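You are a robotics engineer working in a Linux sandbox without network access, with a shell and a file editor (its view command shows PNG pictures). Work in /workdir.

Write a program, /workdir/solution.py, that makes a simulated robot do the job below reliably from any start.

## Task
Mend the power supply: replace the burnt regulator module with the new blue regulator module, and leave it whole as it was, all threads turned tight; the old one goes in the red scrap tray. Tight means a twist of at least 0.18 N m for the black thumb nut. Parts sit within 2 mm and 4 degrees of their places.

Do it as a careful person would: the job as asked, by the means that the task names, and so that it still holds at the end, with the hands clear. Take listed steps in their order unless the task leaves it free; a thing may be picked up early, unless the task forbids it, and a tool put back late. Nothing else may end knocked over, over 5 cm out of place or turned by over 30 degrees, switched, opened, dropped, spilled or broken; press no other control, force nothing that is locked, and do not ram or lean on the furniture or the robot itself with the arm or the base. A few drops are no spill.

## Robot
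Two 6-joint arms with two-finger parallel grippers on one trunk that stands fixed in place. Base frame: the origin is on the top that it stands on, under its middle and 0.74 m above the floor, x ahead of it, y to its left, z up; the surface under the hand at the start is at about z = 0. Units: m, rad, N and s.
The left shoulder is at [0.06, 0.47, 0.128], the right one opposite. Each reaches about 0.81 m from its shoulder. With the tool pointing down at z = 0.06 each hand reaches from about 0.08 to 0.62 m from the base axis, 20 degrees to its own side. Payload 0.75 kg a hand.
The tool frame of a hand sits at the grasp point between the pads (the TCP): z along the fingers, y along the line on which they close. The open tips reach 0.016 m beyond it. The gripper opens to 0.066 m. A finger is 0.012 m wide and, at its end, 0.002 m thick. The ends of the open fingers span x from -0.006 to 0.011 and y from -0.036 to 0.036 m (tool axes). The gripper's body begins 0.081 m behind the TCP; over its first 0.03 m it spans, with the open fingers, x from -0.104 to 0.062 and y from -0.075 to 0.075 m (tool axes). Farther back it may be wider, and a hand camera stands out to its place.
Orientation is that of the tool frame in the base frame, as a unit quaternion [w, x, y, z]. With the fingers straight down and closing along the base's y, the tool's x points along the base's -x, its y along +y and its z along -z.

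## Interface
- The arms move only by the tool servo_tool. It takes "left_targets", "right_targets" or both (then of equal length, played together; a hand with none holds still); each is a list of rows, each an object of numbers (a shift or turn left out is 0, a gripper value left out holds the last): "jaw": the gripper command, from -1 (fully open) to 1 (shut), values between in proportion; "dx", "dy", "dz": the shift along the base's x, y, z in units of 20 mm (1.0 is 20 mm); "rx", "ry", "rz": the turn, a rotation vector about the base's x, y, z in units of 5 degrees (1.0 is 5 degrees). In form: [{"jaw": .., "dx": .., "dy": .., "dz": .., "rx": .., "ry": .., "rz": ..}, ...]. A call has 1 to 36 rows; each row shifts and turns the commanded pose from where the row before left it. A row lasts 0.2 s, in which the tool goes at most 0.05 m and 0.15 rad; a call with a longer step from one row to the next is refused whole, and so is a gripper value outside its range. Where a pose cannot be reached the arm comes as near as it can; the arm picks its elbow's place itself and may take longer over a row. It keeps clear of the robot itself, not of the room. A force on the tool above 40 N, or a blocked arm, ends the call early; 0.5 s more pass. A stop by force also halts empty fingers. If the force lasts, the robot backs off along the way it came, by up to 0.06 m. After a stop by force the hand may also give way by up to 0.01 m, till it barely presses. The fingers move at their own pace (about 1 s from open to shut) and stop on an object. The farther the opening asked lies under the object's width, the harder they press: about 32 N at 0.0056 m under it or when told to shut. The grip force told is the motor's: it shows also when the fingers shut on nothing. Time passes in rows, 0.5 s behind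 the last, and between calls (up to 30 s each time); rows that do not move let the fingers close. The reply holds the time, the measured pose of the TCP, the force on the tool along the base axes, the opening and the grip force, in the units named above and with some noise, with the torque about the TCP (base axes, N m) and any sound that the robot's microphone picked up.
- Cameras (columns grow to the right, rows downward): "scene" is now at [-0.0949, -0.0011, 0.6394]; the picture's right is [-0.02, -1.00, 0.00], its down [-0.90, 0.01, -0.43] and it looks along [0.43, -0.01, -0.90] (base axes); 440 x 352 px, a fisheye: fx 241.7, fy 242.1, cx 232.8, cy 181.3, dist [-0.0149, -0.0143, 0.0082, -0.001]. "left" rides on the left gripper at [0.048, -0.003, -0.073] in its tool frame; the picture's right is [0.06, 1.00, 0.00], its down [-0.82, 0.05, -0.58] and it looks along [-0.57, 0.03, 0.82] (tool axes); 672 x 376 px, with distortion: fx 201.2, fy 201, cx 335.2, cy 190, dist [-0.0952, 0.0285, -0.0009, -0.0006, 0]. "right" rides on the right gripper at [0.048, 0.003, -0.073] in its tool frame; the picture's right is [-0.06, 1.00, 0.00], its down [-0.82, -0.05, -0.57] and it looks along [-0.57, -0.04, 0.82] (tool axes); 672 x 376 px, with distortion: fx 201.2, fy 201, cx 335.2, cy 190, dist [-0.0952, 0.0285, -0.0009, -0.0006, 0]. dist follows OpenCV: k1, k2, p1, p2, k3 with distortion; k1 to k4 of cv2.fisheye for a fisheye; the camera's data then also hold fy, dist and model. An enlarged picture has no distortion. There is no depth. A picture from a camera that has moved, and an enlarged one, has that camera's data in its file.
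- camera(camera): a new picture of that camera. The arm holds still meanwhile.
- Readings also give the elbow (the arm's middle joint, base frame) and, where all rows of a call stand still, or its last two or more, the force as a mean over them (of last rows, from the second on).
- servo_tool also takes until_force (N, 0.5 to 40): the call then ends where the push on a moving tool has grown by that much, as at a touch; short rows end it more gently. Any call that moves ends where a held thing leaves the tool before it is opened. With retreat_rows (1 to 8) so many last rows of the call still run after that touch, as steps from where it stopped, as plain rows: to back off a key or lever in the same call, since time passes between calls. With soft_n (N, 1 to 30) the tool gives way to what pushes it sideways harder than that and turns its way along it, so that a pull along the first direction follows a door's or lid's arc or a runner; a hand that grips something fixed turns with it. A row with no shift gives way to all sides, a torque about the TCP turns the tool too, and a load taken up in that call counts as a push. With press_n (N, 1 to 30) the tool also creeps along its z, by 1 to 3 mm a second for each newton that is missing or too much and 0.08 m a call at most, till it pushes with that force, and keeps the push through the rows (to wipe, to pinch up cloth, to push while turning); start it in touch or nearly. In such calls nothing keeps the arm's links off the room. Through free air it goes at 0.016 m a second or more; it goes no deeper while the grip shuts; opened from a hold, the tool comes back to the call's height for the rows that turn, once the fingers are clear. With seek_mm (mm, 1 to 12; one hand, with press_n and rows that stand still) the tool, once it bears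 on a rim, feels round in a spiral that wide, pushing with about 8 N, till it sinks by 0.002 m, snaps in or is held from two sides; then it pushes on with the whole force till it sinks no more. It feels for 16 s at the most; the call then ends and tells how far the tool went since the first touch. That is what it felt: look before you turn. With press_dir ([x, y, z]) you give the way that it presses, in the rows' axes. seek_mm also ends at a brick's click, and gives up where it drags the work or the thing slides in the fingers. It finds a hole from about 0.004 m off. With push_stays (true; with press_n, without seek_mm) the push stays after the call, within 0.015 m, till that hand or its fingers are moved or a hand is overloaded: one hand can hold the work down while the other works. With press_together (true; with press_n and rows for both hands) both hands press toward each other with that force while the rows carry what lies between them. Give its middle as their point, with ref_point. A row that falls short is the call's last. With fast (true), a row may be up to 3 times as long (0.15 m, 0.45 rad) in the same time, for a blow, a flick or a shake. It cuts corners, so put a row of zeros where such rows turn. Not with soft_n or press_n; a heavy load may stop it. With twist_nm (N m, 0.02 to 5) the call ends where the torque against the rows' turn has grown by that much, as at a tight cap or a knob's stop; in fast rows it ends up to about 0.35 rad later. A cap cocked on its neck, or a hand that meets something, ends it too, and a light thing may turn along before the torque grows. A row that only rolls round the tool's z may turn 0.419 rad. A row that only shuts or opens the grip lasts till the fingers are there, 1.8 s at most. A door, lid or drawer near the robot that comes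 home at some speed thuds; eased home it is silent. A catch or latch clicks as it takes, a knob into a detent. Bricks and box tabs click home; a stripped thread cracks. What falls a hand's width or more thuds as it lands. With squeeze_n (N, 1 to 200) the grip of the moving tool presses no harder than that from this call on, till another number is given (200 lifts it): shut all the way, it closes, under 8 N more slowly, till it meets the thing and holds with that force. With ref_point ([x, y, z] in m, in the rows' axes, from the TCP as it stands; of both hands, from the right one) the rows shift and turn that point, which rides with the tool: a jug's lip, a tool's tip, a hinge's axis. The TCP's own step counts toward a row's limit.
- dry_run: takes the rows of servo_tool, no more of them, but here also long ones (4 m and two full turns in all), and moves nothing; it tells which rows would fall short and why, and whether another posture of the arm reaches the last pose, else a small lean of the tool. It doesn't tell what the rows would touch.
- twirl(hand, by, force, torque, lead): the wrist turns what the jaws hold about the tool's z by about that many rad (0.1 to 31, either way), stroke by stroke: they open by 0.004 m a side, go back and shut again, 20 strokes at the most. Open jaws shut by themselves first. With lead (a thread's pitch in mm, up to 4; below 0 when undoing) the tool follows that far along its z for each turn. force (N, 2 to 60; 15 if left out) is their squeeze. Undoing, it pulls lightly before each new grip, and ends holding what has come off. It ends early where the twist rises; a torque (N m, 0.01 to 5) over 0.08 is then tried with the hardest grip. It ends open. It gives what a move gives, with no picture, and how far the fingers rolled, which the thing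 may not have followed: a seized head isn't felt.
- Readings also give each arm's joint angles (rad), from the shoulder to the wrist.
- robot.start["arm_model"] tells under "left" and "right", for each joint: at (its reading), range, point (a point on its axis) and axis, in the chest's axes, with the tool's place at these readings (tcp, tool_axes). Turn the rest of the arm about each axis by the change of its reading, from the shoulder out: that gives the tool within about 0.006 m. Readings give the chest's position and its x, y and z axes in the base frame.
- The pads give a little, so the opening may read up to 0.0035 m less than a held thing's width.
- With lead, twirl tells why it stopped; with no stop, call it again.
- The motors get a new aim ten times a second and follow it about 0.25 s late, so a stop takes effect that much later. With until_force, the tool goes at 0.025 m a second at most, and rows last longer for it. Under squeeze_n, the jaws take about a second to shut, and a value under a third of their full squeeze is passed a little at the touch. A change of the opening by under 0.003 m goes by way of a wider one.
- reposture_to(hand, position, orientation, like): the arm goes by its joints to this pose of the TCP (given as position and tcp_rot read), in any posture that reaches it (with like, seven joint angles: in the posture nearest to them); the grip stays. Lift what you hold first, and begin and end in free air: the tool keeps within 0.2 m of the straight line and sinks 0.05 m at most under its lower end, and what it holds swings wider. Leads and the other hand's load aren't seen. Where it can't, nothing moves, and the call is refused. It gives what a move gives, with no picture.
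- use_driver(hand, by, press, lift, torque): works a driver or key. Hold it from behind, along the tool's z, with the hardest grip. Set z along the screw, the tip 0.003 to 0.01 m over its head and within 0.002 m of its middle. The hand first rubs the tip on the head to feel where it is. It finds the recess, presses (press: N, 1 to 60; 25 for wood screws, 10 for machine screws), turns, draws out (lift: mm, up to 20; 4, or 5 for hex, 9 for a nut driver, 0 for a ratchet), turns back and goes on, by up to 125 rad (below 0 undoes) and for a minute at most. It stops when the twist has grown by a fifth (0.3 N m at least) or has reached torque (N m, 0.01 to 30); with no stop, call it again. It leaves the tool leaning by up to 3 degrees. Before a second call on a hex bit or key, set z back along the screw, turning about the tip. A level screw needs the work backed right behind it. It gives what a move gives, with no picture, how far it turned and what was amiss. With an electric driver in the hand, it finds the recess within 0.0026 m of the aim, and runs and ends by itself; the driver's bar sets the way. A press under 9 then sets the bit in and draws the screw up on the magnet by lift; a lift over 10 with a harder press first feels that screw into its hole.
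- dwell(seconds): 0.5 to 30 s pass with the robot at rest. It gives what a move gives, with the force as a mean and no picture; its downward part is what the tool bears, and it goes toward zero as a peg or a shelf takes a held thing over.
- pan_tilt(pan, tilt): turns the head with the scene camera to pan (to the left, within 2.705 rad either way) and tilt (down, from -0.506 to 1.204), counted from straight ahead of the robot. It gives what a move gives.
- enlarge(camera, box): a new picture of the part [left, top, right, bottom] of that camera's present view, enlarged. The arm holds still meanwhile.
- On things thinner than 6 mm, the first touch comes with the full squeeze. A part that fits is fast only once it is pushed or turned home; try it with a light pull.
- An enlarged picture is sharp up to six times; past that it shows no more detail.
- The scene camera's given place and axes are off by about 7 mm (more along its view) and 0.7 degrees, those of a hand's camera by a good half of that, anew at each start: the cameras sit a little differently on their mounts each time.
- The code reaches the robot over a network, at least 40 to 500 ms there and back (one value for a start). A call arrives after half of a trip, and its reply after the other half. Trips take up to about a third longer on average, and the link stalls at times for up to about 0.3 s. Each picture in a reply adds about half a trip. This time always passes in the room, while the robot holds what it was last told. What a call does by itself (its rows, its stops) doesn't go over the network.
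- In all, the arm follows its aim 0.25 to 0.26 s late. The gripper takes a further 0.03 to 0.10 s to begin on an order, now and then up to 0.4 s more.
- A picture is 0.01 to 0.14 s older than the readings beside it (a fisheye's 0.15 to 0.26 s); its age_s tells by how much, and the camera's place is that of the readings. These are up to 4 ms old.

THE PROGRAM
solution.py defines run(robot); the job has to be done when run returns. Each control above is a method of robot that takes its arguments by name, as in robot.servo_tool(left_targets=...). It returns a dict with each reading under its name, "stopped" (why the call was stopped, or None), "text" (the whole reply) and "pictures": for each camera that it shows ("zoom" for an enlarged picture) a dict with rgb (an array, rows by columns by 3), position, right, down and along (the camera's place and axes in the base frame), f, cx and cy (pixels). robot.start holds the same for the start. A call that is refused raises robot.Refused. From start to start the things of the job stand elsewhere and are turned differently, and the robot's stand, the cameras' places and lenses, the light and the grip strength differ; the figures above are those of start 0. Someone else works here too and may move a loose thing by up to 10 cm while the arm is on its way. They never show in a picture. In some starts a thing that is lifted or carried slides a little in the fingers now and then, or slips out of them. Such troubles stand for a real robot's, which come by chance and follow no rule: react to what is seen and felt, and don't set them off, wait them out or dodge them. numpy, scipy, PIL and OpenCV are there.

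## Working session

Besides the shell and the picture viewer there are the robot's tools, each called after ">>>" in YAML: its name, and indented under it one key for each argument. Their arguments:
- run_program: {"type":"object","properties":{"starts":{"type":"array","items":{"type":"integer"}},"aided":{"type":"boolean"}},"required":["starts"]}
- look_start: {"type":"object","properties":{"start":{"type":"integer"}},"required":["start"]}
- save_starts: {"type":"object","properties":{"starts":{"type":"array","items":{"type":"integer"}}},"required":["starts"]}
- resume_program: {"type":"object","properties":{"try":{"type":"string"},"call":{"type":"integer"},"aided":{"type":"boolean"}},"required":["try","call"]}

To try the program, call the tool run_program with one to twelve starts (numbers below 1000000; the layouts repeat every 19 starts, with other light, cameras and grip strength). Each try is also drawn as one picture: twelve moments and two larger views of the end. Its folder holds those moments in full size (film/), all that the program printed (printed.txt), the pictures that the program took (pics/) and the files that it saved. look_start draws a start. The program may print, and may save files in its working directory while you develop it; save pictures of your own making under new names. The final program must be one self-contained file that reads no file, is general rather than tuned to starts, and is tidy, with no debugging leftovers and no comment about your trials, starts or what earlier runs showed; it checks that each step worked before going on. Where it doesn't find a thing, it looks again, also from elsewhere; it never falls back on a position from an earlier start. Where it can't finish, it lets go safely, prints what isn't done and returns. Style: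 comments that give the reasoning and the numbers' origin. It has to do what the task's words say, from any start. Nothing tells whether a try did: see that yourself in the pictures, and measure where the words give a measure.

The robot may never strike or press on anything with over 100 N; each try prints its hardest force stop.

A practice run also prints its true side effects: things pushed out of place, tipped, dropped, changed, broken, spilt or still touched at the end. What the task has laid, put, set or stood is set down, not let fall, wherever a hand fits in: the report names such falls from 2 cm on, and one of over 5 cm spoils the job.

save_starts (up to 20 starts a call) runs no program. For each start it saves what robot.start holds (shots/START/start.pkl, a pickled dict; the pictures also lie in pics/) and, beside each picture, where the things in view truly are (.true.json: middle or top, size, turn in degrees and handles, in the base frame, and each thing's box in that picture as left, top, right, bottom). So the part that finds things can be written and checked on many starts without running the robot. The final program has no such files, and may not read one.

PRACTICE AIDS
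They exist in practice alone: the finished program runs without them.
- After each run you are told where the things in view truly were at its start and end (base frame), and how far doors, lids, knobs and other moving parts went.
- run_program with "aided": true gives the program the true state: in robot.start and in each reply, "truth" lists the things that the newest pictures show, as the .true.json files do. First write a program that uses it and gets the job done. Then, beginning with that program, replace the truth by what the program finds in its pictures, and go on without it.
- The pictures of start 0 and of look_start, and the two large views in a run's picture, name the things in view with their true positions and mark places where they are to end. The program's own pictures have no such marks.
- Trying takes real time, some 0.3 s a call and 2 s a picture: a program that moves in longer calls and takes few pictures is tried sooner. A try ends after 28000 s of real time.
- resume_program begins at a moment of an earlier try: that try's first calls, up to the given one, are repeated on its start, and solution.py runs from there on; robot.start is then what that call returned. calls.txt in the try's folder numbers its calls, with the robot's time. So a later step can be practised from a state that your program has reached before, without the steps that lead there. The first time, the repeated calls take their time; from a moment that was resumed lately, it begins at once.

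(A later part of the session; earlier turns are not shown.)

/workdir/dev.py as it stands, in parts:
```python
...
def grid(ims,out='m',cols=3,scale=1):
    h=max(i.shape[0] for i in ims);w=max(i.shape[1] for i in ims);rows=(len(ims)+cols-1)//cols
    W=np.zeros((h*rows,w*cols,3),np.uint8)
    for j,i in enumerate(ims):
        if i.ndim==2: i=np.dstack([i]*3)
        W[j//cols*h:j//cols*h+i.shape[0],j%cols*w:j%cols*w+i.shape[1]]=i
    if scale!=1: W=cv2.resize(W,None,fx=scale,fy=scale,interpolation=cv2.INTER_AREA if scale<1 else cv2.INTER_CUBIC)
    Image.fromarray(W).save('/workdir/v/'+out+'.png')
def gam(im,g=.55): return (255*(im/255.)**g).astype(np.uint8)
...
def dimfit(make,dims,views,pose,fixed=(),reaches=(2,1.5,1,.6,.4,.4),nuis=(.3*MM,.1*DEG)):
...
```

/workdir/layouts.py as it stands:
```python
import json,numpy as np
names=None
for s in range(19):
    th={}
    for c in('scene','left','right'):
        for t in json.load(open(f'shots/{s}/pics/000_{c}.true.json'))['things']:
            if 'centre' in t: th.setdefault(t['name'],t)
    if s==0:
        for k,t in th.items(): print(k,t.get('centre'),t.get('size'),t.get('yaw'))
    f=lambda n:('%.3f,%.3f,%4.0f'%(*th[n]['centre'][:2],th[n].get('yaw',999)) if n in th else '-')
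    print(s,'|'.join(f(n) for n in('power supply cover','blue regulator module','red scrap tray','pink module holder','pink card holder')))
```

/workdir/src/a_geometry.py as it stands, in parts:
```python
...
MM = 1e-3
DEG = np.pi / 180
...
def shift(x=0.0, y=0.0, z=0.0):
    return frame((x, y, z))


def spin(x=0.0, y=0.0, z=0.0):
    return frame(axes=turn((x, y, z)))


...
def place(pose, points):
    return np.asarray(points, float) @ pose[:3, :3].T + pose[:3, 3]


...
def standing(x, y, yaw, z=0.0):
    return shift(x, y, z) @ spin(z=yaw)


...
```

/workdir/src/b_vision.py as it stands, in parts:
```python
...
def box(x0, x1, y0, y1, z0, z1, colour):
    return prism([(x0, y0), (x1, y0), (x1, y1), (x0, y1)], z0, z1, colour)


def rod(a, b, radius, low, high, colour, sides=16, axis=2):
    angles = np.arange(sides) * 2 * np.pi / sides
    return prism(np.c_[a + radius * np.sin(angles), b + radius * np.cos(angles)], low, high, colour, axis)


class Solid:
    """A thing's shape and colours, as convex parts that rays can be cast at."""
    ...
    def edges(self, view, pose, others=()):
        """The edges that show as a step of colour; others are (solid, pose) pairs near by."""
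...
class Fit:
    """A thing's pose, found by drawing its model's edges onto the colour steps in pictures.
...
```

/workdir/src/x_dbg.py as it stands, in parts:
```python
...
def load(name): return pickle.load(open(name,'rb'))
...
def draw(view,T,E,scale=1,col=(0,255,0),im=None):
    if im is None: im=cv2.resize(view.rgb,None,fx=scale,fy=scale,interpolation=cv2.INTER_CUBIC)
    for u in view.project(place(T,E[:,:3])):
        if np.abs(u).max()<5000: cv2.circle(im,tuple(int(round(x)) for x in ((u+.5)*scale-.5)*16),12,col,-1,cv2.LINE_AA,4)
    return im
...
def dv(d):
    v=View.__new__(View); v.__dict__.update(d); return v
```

```bash
cd /workdir && cat src/x_dbg.py src/x_cal.py src/x_e9.py src/x_e11.py dev.py t11.py
```

```text
import pickle, os, time
from PIL import Image
np.set_printoptions(precision=2, suppress=True, linewidth=170)
def truth(r,name): return [t for t in r['truth'] if t['name']==name and 'centre' in t]
def save(name,obj): pickle.dump(obj,open(name,'wb'))
def load(name): return pickle.load(open(name,'rb'))
def six(T): return np.r_[T[:3,3]/MM,turn_vector(T)/DEG]
def mmdeg(g): return np.r_[g[:3]/MM,g[3:]/DEG]
def said(r): return [l for l in r['text'].split('\n') if not l.startswith(('left_','right_','chest','head','t:','left joints','right joints'))]
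def show(a,tag='',goal=None):
    print(tag,'t',a.reply['t'],'p',a.pose[:3,3]/MM,'' if goal is None else 'err %s'%mmdeg(gap(goal,a.pose)),'F',a.force,'M',a.torque,'w',a.opening,a.grip_force,a.reply['stopped'] or '',said(a.reply) or '')
def draw(view,T,E,scale=1,col=(0,255,0),im=None):
    if im is None: im=cv2.resize(view.rgb,None,fx=scale,fy=scale,interpolation=cv2.INTER_CUBIC)
    for u in view.project(place(T,E[:,:3])):
        if np.abs(u).max()<5000: cv2.circle(im,tuple(int(round(x)) for x in ((u+.5)*scale-.5)*16),12,col,-1,cv2.LINE_AA,4)
    return im
def keep(a,name,**extra):
    save(name,dict(arm={k:v for k,v in a.__dict__.items() if k not in('robot','chain','reply')},chain=a.chain.__dict__,**extra))
def restore(robot,name,side='left'):
    d=load(name); a=Arm.__new__(Arm); a.__dict__.update(d['arm']); a.robot=robot
    a.chain=Chain.__new__(Chain); a.chain.__dict__.update(d['chain'])
    if robot: 
        a.reply=robot.start
        if side+'_position' in robot.start: a.note(robot.start)
    return a,d
def vd(v): return dict(v.__dict__)
def dv(d):
    v=View.__new__(View); v.__dict__.update(d); return v
def go(L,T):
    q=L.posture(T)
    if q is None: return False
    L.follow(L.swing(q)); return True
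def calib(robot):
    L=Arm(robot,'left')
    c=truth(robot.start,'power supply cover')[0]; C=standing(*c['centre'][:2],c['yaw']*DEG)
    out=unit(np.r_[C[:2,3]-L.chain.points[1,:2],0]); a0=np.arctan2(out[1],out[0])
    pts=rectangle(-.055,.055,-.045,.045,COVER_TOP)
    for i,(yaw,lx,ly) in enumerate([(0,0,-.2),(0,.4,-.2),(0,-.4,-.2),(0,0,-.6),(1.3,0,-.1),(-1.3,0,-.1)]):
        T=standing(*C[:2,3],a0,COVER_TOP)@spin(lx,ly)@spin(z=yaw)@DOWN@shift(.005,0,-.09)
        if not go(L,T): print('skip'); continue
        L.play([STILL]*2)
        if i==0:
            f=L.sight_fingers(); print('fingers',f.share,six(inverse(f.views[0].tool)@f.pose)); L.calibrate()
        v=L.look(place(C,pts),.02 if i<2 else .008); f=find_cover(v,C)
        if f is None: print('no cover'); continue
        L.sight(f,'s'); e=mmdeg(gap(C,f.pose)); C=L.calibrate()['s']
        0 and print(i,f.matched,f.expected,e,'zero',L.zero/DEG,'mount',six(inverse(L.told_mount)@L.mount))
    print(np.abs(L.misfit).max())
    return L,C,a0
def down_pose(L,x,y,z,roll=0):
    T=standing(x,y,np.arctan2(y-.47,x-.06),z)@DOWN
    q=L.posture(T); return T if roll==0 else T@spin(z=roll-(q[5]-L.zero[5])*L.roll_sign)
def carry(L,T,h=.16):
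    A=L.pose.copy(); A[2,3]=max(h,A[2,3]); B=T.copy(); B[2,3]=max(h,B[2,3])
    if L.posture(B) is None: B=T
    p=L.line(A); p+=L.swing(L.posture(B),p[-1]); p+=L.line(T,start=p[-1]); 
    assert max(L.chain.links(q)[1][2,1] for q in p)<.5
    if L.follow(p): show(L,'STOP')
def aim(L,point,az,tilt,dist,roll=0):
    # camera at distance dist from point, looking along azimuth az, tilted from the vertical by tilt
    d=np.array([np.sin(tilt)*np.cos(az),np.sin(tilt)*np.sin(az),-np.cos(tilt)])
    r=np.array([np.sin(az),-np.cos(az),0]); 
    cam=frame(point-d*dist,np.c_[r,np.cross(d,r),d])@spin(z=roll)
    return cam@inverse(L.mount)

def descend(L,T,hs=(.025,.012),within=.4*MM):
    for h in hs: L.move(shift(z=h)@T,.006)
    L.trim(shift(z=h)@T,within=within)
def views(L,P,yaw,pts,dirs,dist=.17,zmin=.06,margin=.005):
    V=[]
    for az,tilt in dirs:
        for roll in(0,np.pi,1.57,-1.57):
            T=aim(L,P,yaw+az,tilt,dist,roll)@spin(y=-.25)
            q=L.posture(T)
            if q is not None and L.chain.links(q)[1][2,1]<.495 and T[2,2]<-.6 and T[2,3]>zmin: break
        else: print('skip',az,tilt); continue
        go(L,down_pose(L,*P[:2],.17)); go(L,T); L.play([STILL]*2)
        V.append(vd(L.look(pts,margin)))
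    go(L,down_pose(L,*P[:2],.17))
    return V
def down_pose(L,x,y,z,roll=0):
    T=standing(x,y,np.arctan2(y-.47,x-.06),z)@DOWN
    q=L.posture(T); return T if roll==0 else T@spin(z=roll-(q[5]-L.zero[5])*L.roll_sign)
def carry(L,T,h=.16):
    A=L.pose.copy(); A[2,3]=max(h,A[2,3]); B=T.copy(); B[2,3]=max(h,B[2,3])
    if L.posture(B) is None: B=T
    p=L.line(A); p+=L.swing(L.posture(B),p[-1]); p+=L.line(T,start=p[-1]); 
    assert max(L.chain.links(q)[1][2,1] for q in p)<.5
    if L.follow(p): show(L,'STOP')
def aim(L,point,az,tilt,dist,roll=0):
    # camera at distance dist from point, looking along azimuth az, tilted from the vertical by tilt
    d=np.array([np.sin(tilt)*np.cos(az),np.sin(tilt)*np.sin(az),-np.cos(tilt)])
    r=np.array([np.sin(az),-np.cos(az),0]); 
    cam=frame(point-d*dist,np.c_[r,np.cross(d,r),d])@spin(z=roll)
    return cam@inverse(L.mount)
def run(robot):
    L,C,a0=calib(robot); W=[]
    for k,spot in enumerate([(.16,.02),(.16,.07)]):
        N=C@shift(STUD_X*(1-2*k)); T=down_pose(L,*N[:2,3],.092,2.85); L.jaws(.036); carry(L,shift(z=.03)@T); L.settle(shift(z=.015)@T); L.move(T,.005)
        L.settle(T); print(L.leads*1e3); L.play(L.relax()+[STILL]); show(L,'settled',T)
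        for i in range(8):
            L.jaws(0,squeeze_n=25); e0=mmdeg(gap(T,L.pose))[:3]; L.play(L.roll_rows(-5.7)); e1=mmdeg(gap(T,L.pose))[:3]; w=L.opening
            if i==7: break
            L.jaws(.034); L.play(L.roll_rows(5.7))
            v=L.look(place(C,rectangle(-.055,.055,-.045,.045,.073))); f=find_cover(v,C); W.append(vd(v))
            print(i,e0,e1,mmdeg(gap(T,L.pose))[:3],w,f and mmdeg(gap(C,f.pose)))
        L.move(shift(z=.035)@L.pose,.004); show(L,'up',T)
        G=down_pose(L,*spot,.0195); carry(L,shift(z=.02)@G); L.settle(shift(z=.008)@G)
        L.move(shift(z=-.001)@G,.003); show(L,'set',G)
        L.jaws(.036); L.move(shift(z=.04)@G)
    T=C@shift(z=.096)@DOWN
    if L.posture(T) is None or abs(L.posture(T)[5])>1.6: T=T@spin(z=np.pi)
    L.jaws(.04); carry(L,shift(z=.04)@T); L.settle(shift(z=.025)@T)
    L.move(T,.005); L.jaws(0,squeeze_n=200)
    L.move(shift(z=.04)@T,.004); L.move(shift(z=.1)@T,.01)
    G=standing(.05,.165,0,0)@shift(z=.088)@DOWN
    carry(L,shift(z=.03)@G,.19); L.settle(shift(z=.01)@G); L.move(shift(z=-.002)@G,.003); show(L,'cover down',G); L.jaws(.066); L.move(shift(z=.08)@G)
    V=[]; keep(L,'s4.pkl',C=C,a0=a0)
    yaw=heading(C)
    P=place(C,[.027,.005,.035])
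    for az,tilt in [(0,.0),(0,.5),(1.57,.6),(-1.57,.6),(3.14,.5),(.8,.6),(-.8,.6),(2.3,.6),(-2.3,.6),(1.57,.2),(-1.57,.2)]:
        ok=False
        for roll in(0,np.pi,1.57,-1.57):
            T=aim(L,P,yaw+az,tilt,.19,roll)@spin(y=-.25)
            q=L.posture(T)
            if q is not None and L.chain.links(q)[1][2,1]<.495 and T[2,2]<-.6 and T[2,3]>.11: ok=True;break
        if not ok: print('skip',az,tilt); continue
        L.move(shift(z=.03)@L.pose) if L.pose[2,3]<.135 and L.posture(shift(z=.03)@L.pose) is not None else 0
        go(L,down_pose(L,*C[:2,3],.17)); go(L,T); L.play([STILL]*2)
        V.append(vd(L.look(place(C,np.r_[rectangle(-.0,.065,-.02,.03,.01),rectangle(-.0,.065,-.02,.03,.07)]),.005)))
        V.append(vd(L.look(place(C,np.r_[rectangle(-.08,.08,-.055,.055,.0),rectangle(-.06,.06,-.02,.03,.08)]),.005)))
    go(L,down_pose(L,*C[:2,3],.16))
    keep(L,'s5.pkl',C=C,V=V,W=W,a0=a0)
def run(robot):
    L,d=restore(robot,'/workdir/runs/015_start8/s5.pkl'); L.bias=np.zeros(6); L.anchor(); C=load('/workdir/data/C15.pkl')
    T=C@shift(.027,.0047,.062)@DOWN
    if abs(L.posture(T)[5])>1.6: T=T@spin(z=np.pi)
    T=T@shift(-.0035)
    L.jaws(.032); carry(L,shift(z=.05)@T,.12); descend(L,T,(.035,.024)); L.move(T,.004); show(L,'at',T)
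    L.play(L.relax()); L.jaws(0,squeeze_n=200); show(L,'shut',T)
    V=[vd(L.look(place(C,rectangle(-.08,.08,-.055,.055,.02))))]
    for k in range(1,9):
        L.move(shift(z=.004*k)@T,.002,free=False); show(L,'pull',T)
        if k%2==0: V.append(vd(L.look(place(C,rectangle(-.08,.08,-.055,.055,.02)))))
    L.move(shift(z=.07)@T,.005)
    G=down_pose(L,.4,.259,.06); carry(L,shift(z=.03)@G); L.move(shift(z=-.01)@G,.003); show(L,'tray',G); V.append(vd(L.look(place(G,rectangle(-.06,.06,-.06,.06,.05))))); L.jaws(.066); L.move(shift(z=.08)@G)
    V.append(vd(L.look(place(G,rectangle(-.06,.06,-.06,.06,.05)))))
    S=views(L,place(C,[.027,.005,.025]),heading(C),place(C,np.r_[rectangle(0,.06,-.01,.02,.01),rectangle(0,.06,-.01,.02,.035)]),[(0,0),(1.57,.15),(1.57,.6),(-1.57,.6),(.8,.6),(2.3,.6)],.18,.11)
    M=standing(.199,.243,0)
    B=views(L,place(M,[0,0,.01]),0,place(M,rectangle(-.03,.03,-.03,.03,.01)),[(0,0)]+[(a,.75) for a in np.arange(8)*np.pi/4],.13,.04)
    keep(L,'s6.pkl',C=C,V=V,S=S,B=B)
import glob
for f in sorted(glob.glob('/workdir/src/[a-w]_*.py'))+['/workdir/src/x_dbg.py']: exec(compile(open(f).read(),f,'exec'))
def grid(ims,out='m',cols=3,scale=1):
    h=max(i.shape[0] for i in ims);w=max(i.shape[1] for i in ims);rows=(len(ims)+cols-1)//cols
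    W=np.zeros((h*rows,w*cols,3),np.uint8)
    for j,i in enumerate(ims):
        if i.ndim==2: i=np.dstack([i]*3)
        W[j//cols*h:j//cols*h+i.shape[0],j%cols*w:j%cols*w+i.shape[1]]=i
    if scale!=1: W=cv2.resize(W,None,fx=scale,fy=scale,interpolation=cv2.INTER_AREA if scale<1 else cv2.INTER_CUBIC)
    Image.fromarray(W).save('/workdir/v/'+out+'.png')
def gam(im,g=.55): return (255*(im/255.)**g).astype(np.uint8)
def tri(V,pts,F=np.eye(4),cols=3,w=672,h=378):
    "triangulate montage pixel coordinates; result in frame F (mm) and ray misses"
    A=np.zeros((3,3));b=np.zeros(3);R=[]
    for x,y in pts:
        v=V[int(y//h)*cols+int(x//w)]; r=unit(v.pose[:3,:3]@np.r_[(np.array([x%w,y%h])-v.centre)/v.f,1]); P=np.eye(3)-np.outer(r,r); A+=P;b+=P@v.eye;R.append((P,v.eye))
    p=np.linalg.solve(A,b); return place(inverse(F),p)/MM, round(max(norm(P@(p-e)) for P,e in R)/MM,2)
def dimfit(make,dims,views,pose,fixed=(),reaches=(2,1.5,1,.6,.4,.4),nuis=(.3*MM,.1*DEG)):
    "fit a Solid's dimensions (dict, mm), its pose and small per-view corrections"
    names=[k for k in dims if k not in fixed]; n=len(names); P=[np.eye(4)]*len(views); X=np.zeros((len(views),6)); d0=dict(dims)
    for reach in reaches:
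        S=make(**dims); G=[(make(**{**dims,k:dims[k]+1e-3}).samples[:,:3]-S.samples[:,:3])/1e-3 for k in names]
        idx={tuple(np.round(s,9)):i for i,s in enumerate(S.samples)}
        N=n+6+6*len(views); H=np.zeros((N,N)); b=np.zeros(N); tot=m=0
        for j,v in enumerate(views):
            T=pose@nudge(X[j]); E=S.edges(v,T)
            if not len(E): continue
            I=[idx[tuple(np.round(e[:6],9))] for e in E]
            span=max(2.5,reach*MM*v.f/norm(T[:3,3]-v.eye)); im=cv2.GaussianBlur(tone(v.rgb),(0,0),max(.7,span/10))
            px,ac,wh,st=find_steps(v,im,moved(T,E),span); w=st/(1+(wh/(span/2))**2)**2; k=np.arange(len(E)),w.argmax(1); miss,w=wh[k],w[k]
            loc=(place(T,E[:,:3])-v.eye)@v.pose[:3,:3]; sl=v.f/loc[:,2:]*np.c_[ac,-(ac*loc[:,:2]).sum(1)/loc[:,2]]@v.pose[:3,:3].T@T[:3,:3]
            J=np.zeros((len(E),N)); J[:,:n]=np.array([(sl*g[I]).sum(1) for g in G]).T; J6=np.c_[sl,np.cross(E[:,:3],sl)]; J[:,n:n+6]=J6; J[:,n+6+6*j:n+12+6*j]=J6
            H+=J.T@(J*w[:,None]); b+=J.T@(w*miss); tot+=len(E); m+=((abs(miss)<1.5)&(w>.1)).sum()
        pr=np.r_[np.full(n,1/2**2),[1/.005**2]*3,[1/.05**2]*3,np.tile([1/nuis[0]**2]*3+[1/nuis[1]**2]*3,len(views))]*4
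        b[n+6:]-=pr[n+6:]*X.ravel(); x=np.linalg.solve(H+np.diag(pr),b)
        dims={**dims,**{k:dims[k]+x[i] for i,k in enumerate(names)}}; pose=pose@nudge(x[n:n+6]); X+=x[n+6:].reshape(-1,6)
    sd=np.sqrt(np.diag(np.linalg.inv(H+np.diag(pr))))
    print(m,tot,six(pose)); print(', '.join('%s=%.1f%s'%(k,dims[k],'?' if sd[i]>.3 else '') for i,k in enumerate(names)))
    return dims,pose,[pose@nudge(x) for x in X]
def colours(S,views,poses):
    out={}
    for v,T in zip(views,poses):
        u=np.mgrid[4:668:5,4:374:5].reshape(2,-1).T; r=unit(np.c_[(u-v.centre)/v.f,np.ones(len(u))]@v.pose[:3,:3].T); d,c=S.cast(T,v.eye,r)
        ok=~behind_fingers(v,v.eye+r*.2)
        for k,p in zip(np.round(c[ok]).astype(int),v.rgb[u[ok,1],u[ok,0]]): out.setdefault(tuple(map(int,k)),[]).append(p)
    for k,p in sorted(out.items(),key=lambda a:-len(a[1]))[:26]: print(k,len(p),np.median(p,0))
from dev import *
d=load('runs/020_start8/s6.pkl'); B=[dv(v) for v in d['B']]
G,K,Y,BL,AU=(50,115,75),(45,40,38),(200,160,55),(25,70,130),(160,135,60)
def make(tx,tz,px,pz,t,cx,cy,cz0,cz1,kx,kz,kr,ky,sx,sz0,sz1,sy,fy,fw):
    return Solid(box(-tx,tx,-t,t,0,tz,G),box(-px,px,-t,t,tz,pz,G),box(-cx,cx,-cy,-t,cz0,cz1,K),*[rod(x,kz,kr,-ky,-t,Y,12,1) for x in(-kx,0,kx)],
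      box(-sx,sx,t,sy,sz0,sz1,BL),*[box(x-fw,x+fw,sy,fy,sz0,sz1,BL) for x in np.linspace(fw-sx,sx-fw,7)],spacing=1.2345*MM)
dims=dict(tx=12,tz=8,px=19,pz=46,t=.8,cx=15,cy=5.3,cz0=28,cz1=44,kx=10,kz=18,kr=4,ky=5.3,sx=17,sz0=16,sz1=46,sy=3.8,fy=14.8,fw=.8)
T=standing(.199,.2455,-176*DEG,.0148)@spin(x=-np.pi/2)@shift(z=-.023)
S=make(**dims)
best=max((Fit(B[:1],standing(.199,.2455,a*DEG,.0148)@spin(x=-np.pi/2)@shift(z=-.023),S.edges,np.array([6,4,2,1])*MM) for a in(-176,4)),key=lambda f:f.matched); print(best.share)
T=Fit(B,best.pose,S.edges,np.array([3,2,1])*MM).pose
dims,T,P=dimfit(make,dims,B,T,fixed=('t',))
S=make(**dims); print(place(T,S.corners)[:,2].min()/MM); colours(S,B,P)
grid([draw(v,p,S.edges(v,p),col=(255,0,0)) for v,p in zip(B,P)][1:7])
```

```bash
cd /workdir && cat > t12.py <<'E'
from dev import *
d=load('runs/020_start8/s6.pkl'); B=[dv(v) for v in d['B']]; S=[dv(v) for v in d['S']]; V=[dv(v) for v in d['V']]
grid([gam(v.rgb,.7) for v in B[:6]],'m1',cols=3)
grid([gam(v.rgb,.7) for v in S+V[:4]],'m2',cols=3)
d=load('runs/015_start8/s5.pkl'); V=[dv(v) for v in d['V']]
grid([gam(v.rgb,.7) for v in V[1::2][:6]],'m3',cols=3)
E
python3 t12.py; python3 layouts.py; tail -3 runs/020_start8/calls.txt
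```

```text
power supply chassis [0.314, 0.06, 0.042] [0.156, 0.106, 0.084] -56.0
power supply cover [0.314, 0.06, 0.053] [0.156, 0.106, 0.089] -56.0
blue regulator module [0.395, 0.209, 0.01] [0.038, 0.02, 0.046] -114.0
black thumb nut [0.282, 0.109, 0.079] [0.025, 0.025, 0.013] -56.0
serial card [0.298, -0.127, 0.044] [0.1, 0.012, 0.076] -90.0
video card [0.266, -0.127, 0.044] [0.1, 0.012, 0.076] -90.0
processor card [0.33, -0.127, 0.044] [0.1, 0.012, 0.076] -90.0
memory card [0.234, -0.127, 0.044] [0.1, 0.012, 0.076] -90.0
sound card [0.362, -0.127, 0.044] [0.1, 0.012, 0.076] -90.0
program card [0.394, -0.127, 0.044] [0.1, 0.012, 0.076] -90.0
pink card holder [0.315, -0.127, 0.018] [0.116, 0.188, 0.036] -90.0
spacer sleeve [0.452, -0.077, 0.046] [0.014, 0.014, 0.081] 90.0
red scrap tray [0.43, 0.325, 0.014] [0.1, 0.084, 0.028] 133.0
0 0.314,0.060, -56|0.395,0.209,-114|0.430,0.325, 133|-|0.315,-0.127, -90
1 0.377,0.088, -28|0.220,0.002,-169|-|0.285,0.265, -90|0.315,-0.127, -90
2 0.298,0.164,-100|0.184,0.231,  20|0.279,0.355,-103|0.185,0.365, -90|-
3 0.254,0.080, -64|0.407,0.017,  -5|-|-|0.315,-0.127, -90
4 0.262,0.079, -67|0.398,0.037,-116|-|0.285,0.265, -90|0.315,-0.127, -90
5 0.395,0.104, -59|0.309,0.339,  57|0.191,0.153,  38|-|0.315,-0.127, -90
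6 0.261,0.032, -92|0.270,0.183, 144|-|-|0.315,-0.127, -90
7 0.206,0.076, -94|0.244,0.376, 157|0.389,0.232,-170|0.235,0.265, -90|-
8 0.324,0.060, -80|0.199,0.243,-176|0.400,0.259, -52|0.285,0.265, -90|-
9 0.273,0.078,-121|0.288,0.362, 128|0.398,0.317,-102|0.285,0.265, -90|-
10 0.202,0.102, -54|0.409,0.232,   0|0.417,0.105, 102|0.408,0.287,-105|-
11 0.409,0.056, -95|0.308,0.191, -17|-|-|0.315,-0.127, -90
12 0.315,0.053,-137|0.143,0.302,-143|-|-|0.315,-0.127, -90
13 0.327,0.061, -88|0.150,0.204,-133|0.412,0.215, -83|-|0.315,-0.127, -90
14 0.246,0.155, -84|0.397,0.144, 145|0.352,0.368, -51|0.235,0.365, -90|-
15 0.290,0.037, -88|0.437,0.025,  91|0.419,0.230,  96|0.285,0.266, -90|0.315,-0.127, -90
16 0.211,0.090,-105|0.363,0.157,-150|0.381,0.288, -77|0.235,0.265, -90|-
17 0.268,0.110,-122|0.430,0.114, 127|0.376,0.328, -75|0.285,0.265, -90|-
18 0.299,0.044,-108|0.206,0.316,  18|0.403,0.241, 104|-|0.315,-0.127, -90
278 605.7 s servo_tool
279 605.9 s enlarge
280 609.9 s servo_tool
```

View /workdir/v/m1.png

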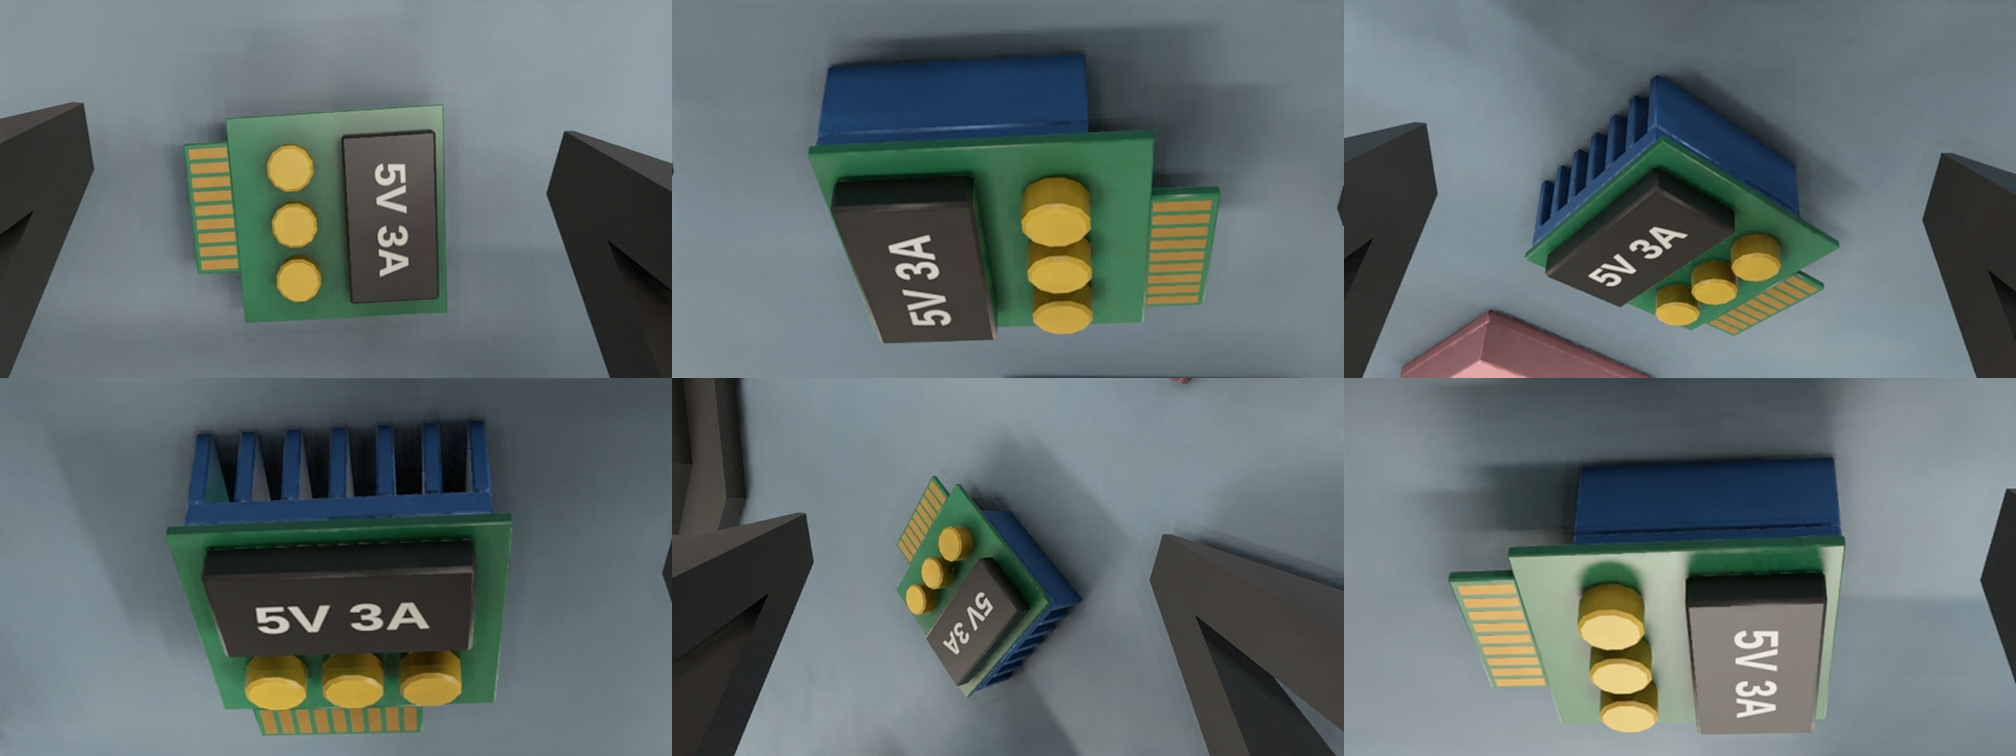

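View /workdir/v/m2.png

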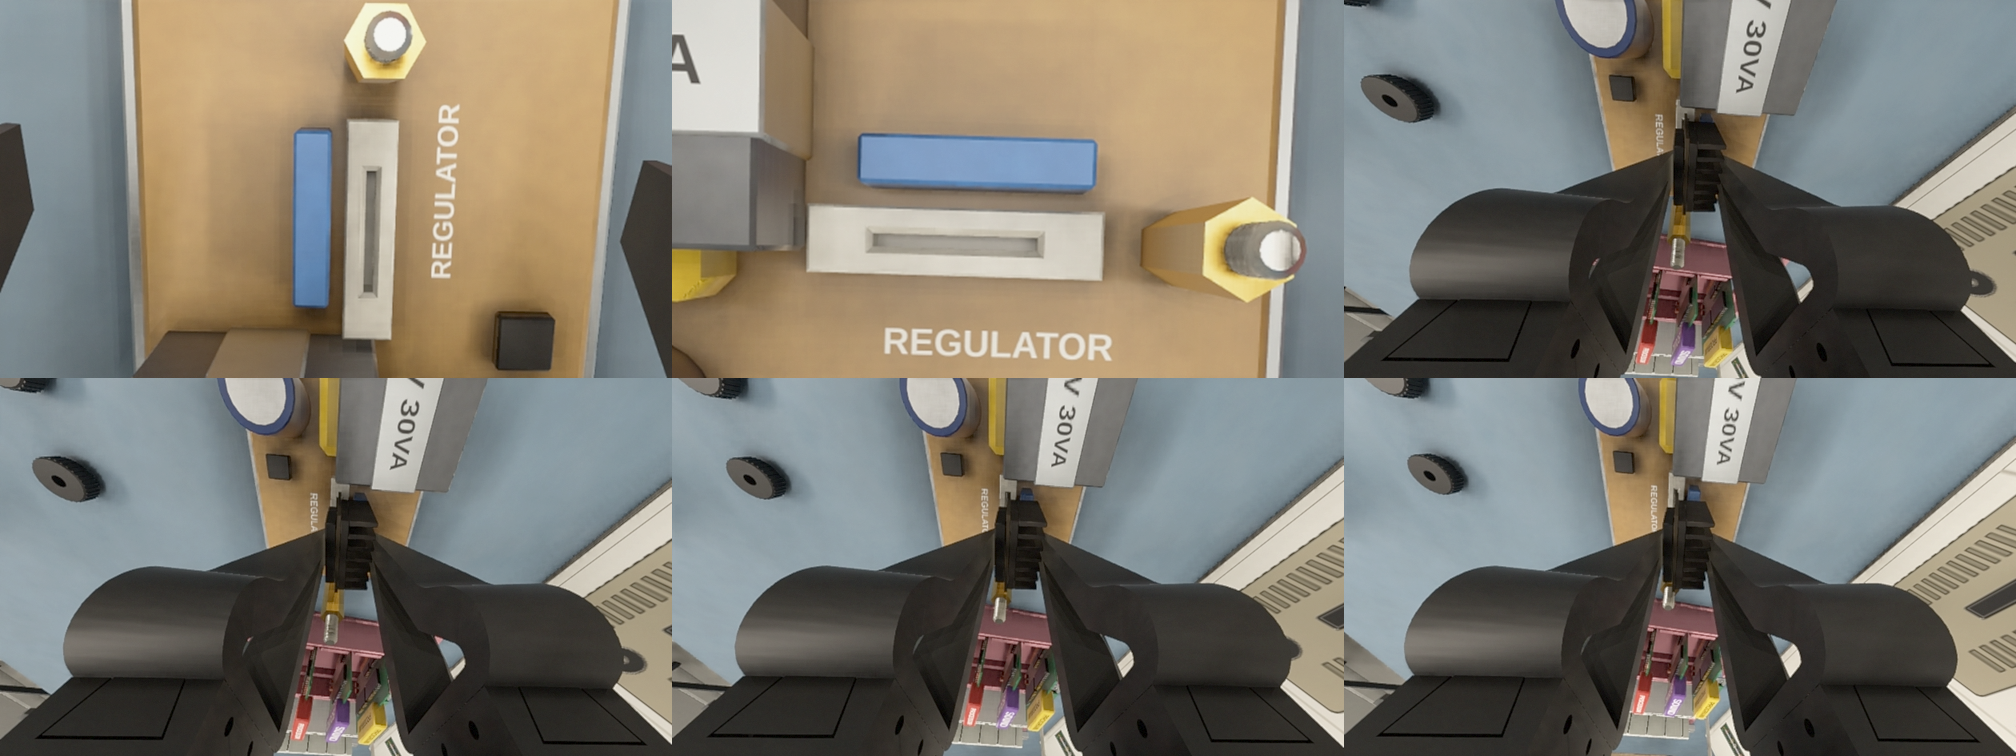

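View /workdir/v/m3.png

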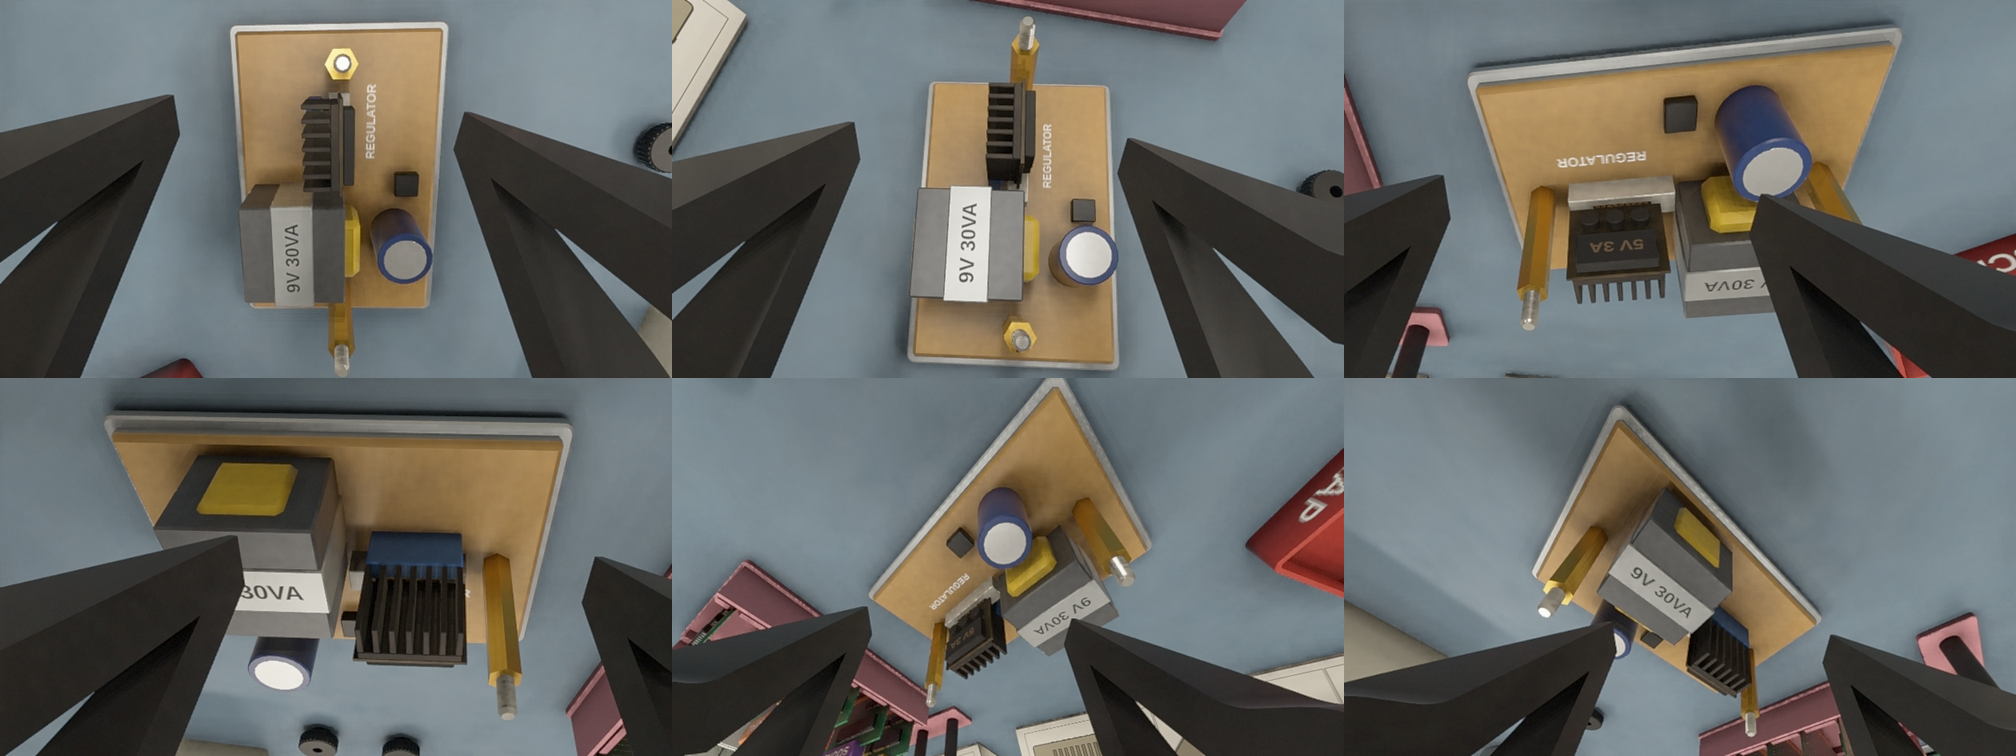

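View /workdir/start0/pics/000_scene.png

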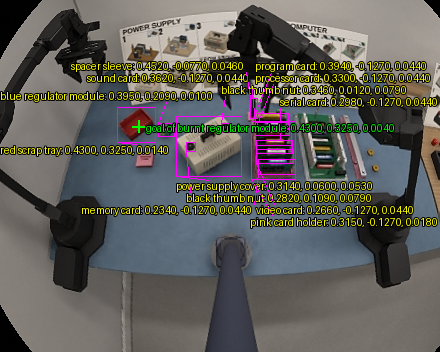

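```bash
cd /workdir && cat > t11.py <<'E'
from dev import *
d=load('runs/020_start8/s6.pkl'); B=[dv(v) for v in d['B']]
G,K,Y,BL,AU=(50,115,75),(45,40,38),(200,160,55),(25,70,130),(160,135,60)
def make(tx0,tx1,tz,px,pz,t,cx,cy,cz0,cz1,kx,kz,kr,ky,sx,sz0,sz1,sy,fy,fw):
    return Solid(box(tx0,tx1,-t,t,0,tz,G),box(-px,px,-t,t,tz,pz,G),box(-cx,cx,-cy,-t,cz0,cz1,K),*[rod(x,kz,kr,-ky,-t,Y,12,1) for x in(-kx,0,kx)],
      box(-sx,sx,t,sy,sz0,sz1,BL),*[box(x-fw,x+fw,sy,fy,sz0,sz1,BL) for x in np.linspace(fw-sx,sx-fw,7)],spacing=1.2345*MM)
dims=dict(tx0=-14,tx1=10,tz=8,px=19,pz=46,t=.8,cx=15,cy=5.3,cz0=28,cz1=44,kx=10,kz=19,kr=4,ky=5.3,sx=17,sz0=15,sz1=46,sy=3.3,fy=14.8,fw=.8)
S=make(**dims)
best=max((Fit(B[:1],standing(.199,.2455,a*DEG,.0148)@spin(x=-np.pi/2)@shift(z=-.023),S.edges,np.array([6,4,2,1])*MM) for a in(-176,4)),key=lambda f:f.matched); print(best.share)
T=Fit(B,best.pose,S.edges,np.array([3,2,1])*MM).pose
dims,T,P=dimfit(make,dims,B,T,fixed=('t','pz'))
S=make(**dims); print(place(T,S.corners)[:,2].min()/MM); 
grid([draw(v,p,S.edges(v,p),col=(255,0,0)) for v,p in zip(B,P)][0:6])
E
python3 t11.py
cat > t13.py <<'E'
from dev import *
d=load('runs/020_start8/s6.pkl'); S=[dv(v) for v in d['S']]; C=d['C']
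V=[dv(v) for v in load('runs/015_start8/s5.pkl')['V']]
print(len(V))
grid([gam(v.rgb,.7) for v in V[0::2]],'m2',cols=3)
E
python3 t13.py
```

```text
0.7081339712918661
3292 4166 [ 195.13  268.06   14.54   -4.91  125.1  -124.94]
tx0=-14.9, tx1=9.0, tz=8.0, px=18.9, cx=14.9, cy=5.0, cz0=27.9, cz1=43.9, kx=10.0, kz=19.0, kr=4.0, ky=5.1, sx=16.8, sz0=15.0, sz1=45.9, sy=3.3, fy=15.4, fw=0.7
-0.8788607569865329
18
```

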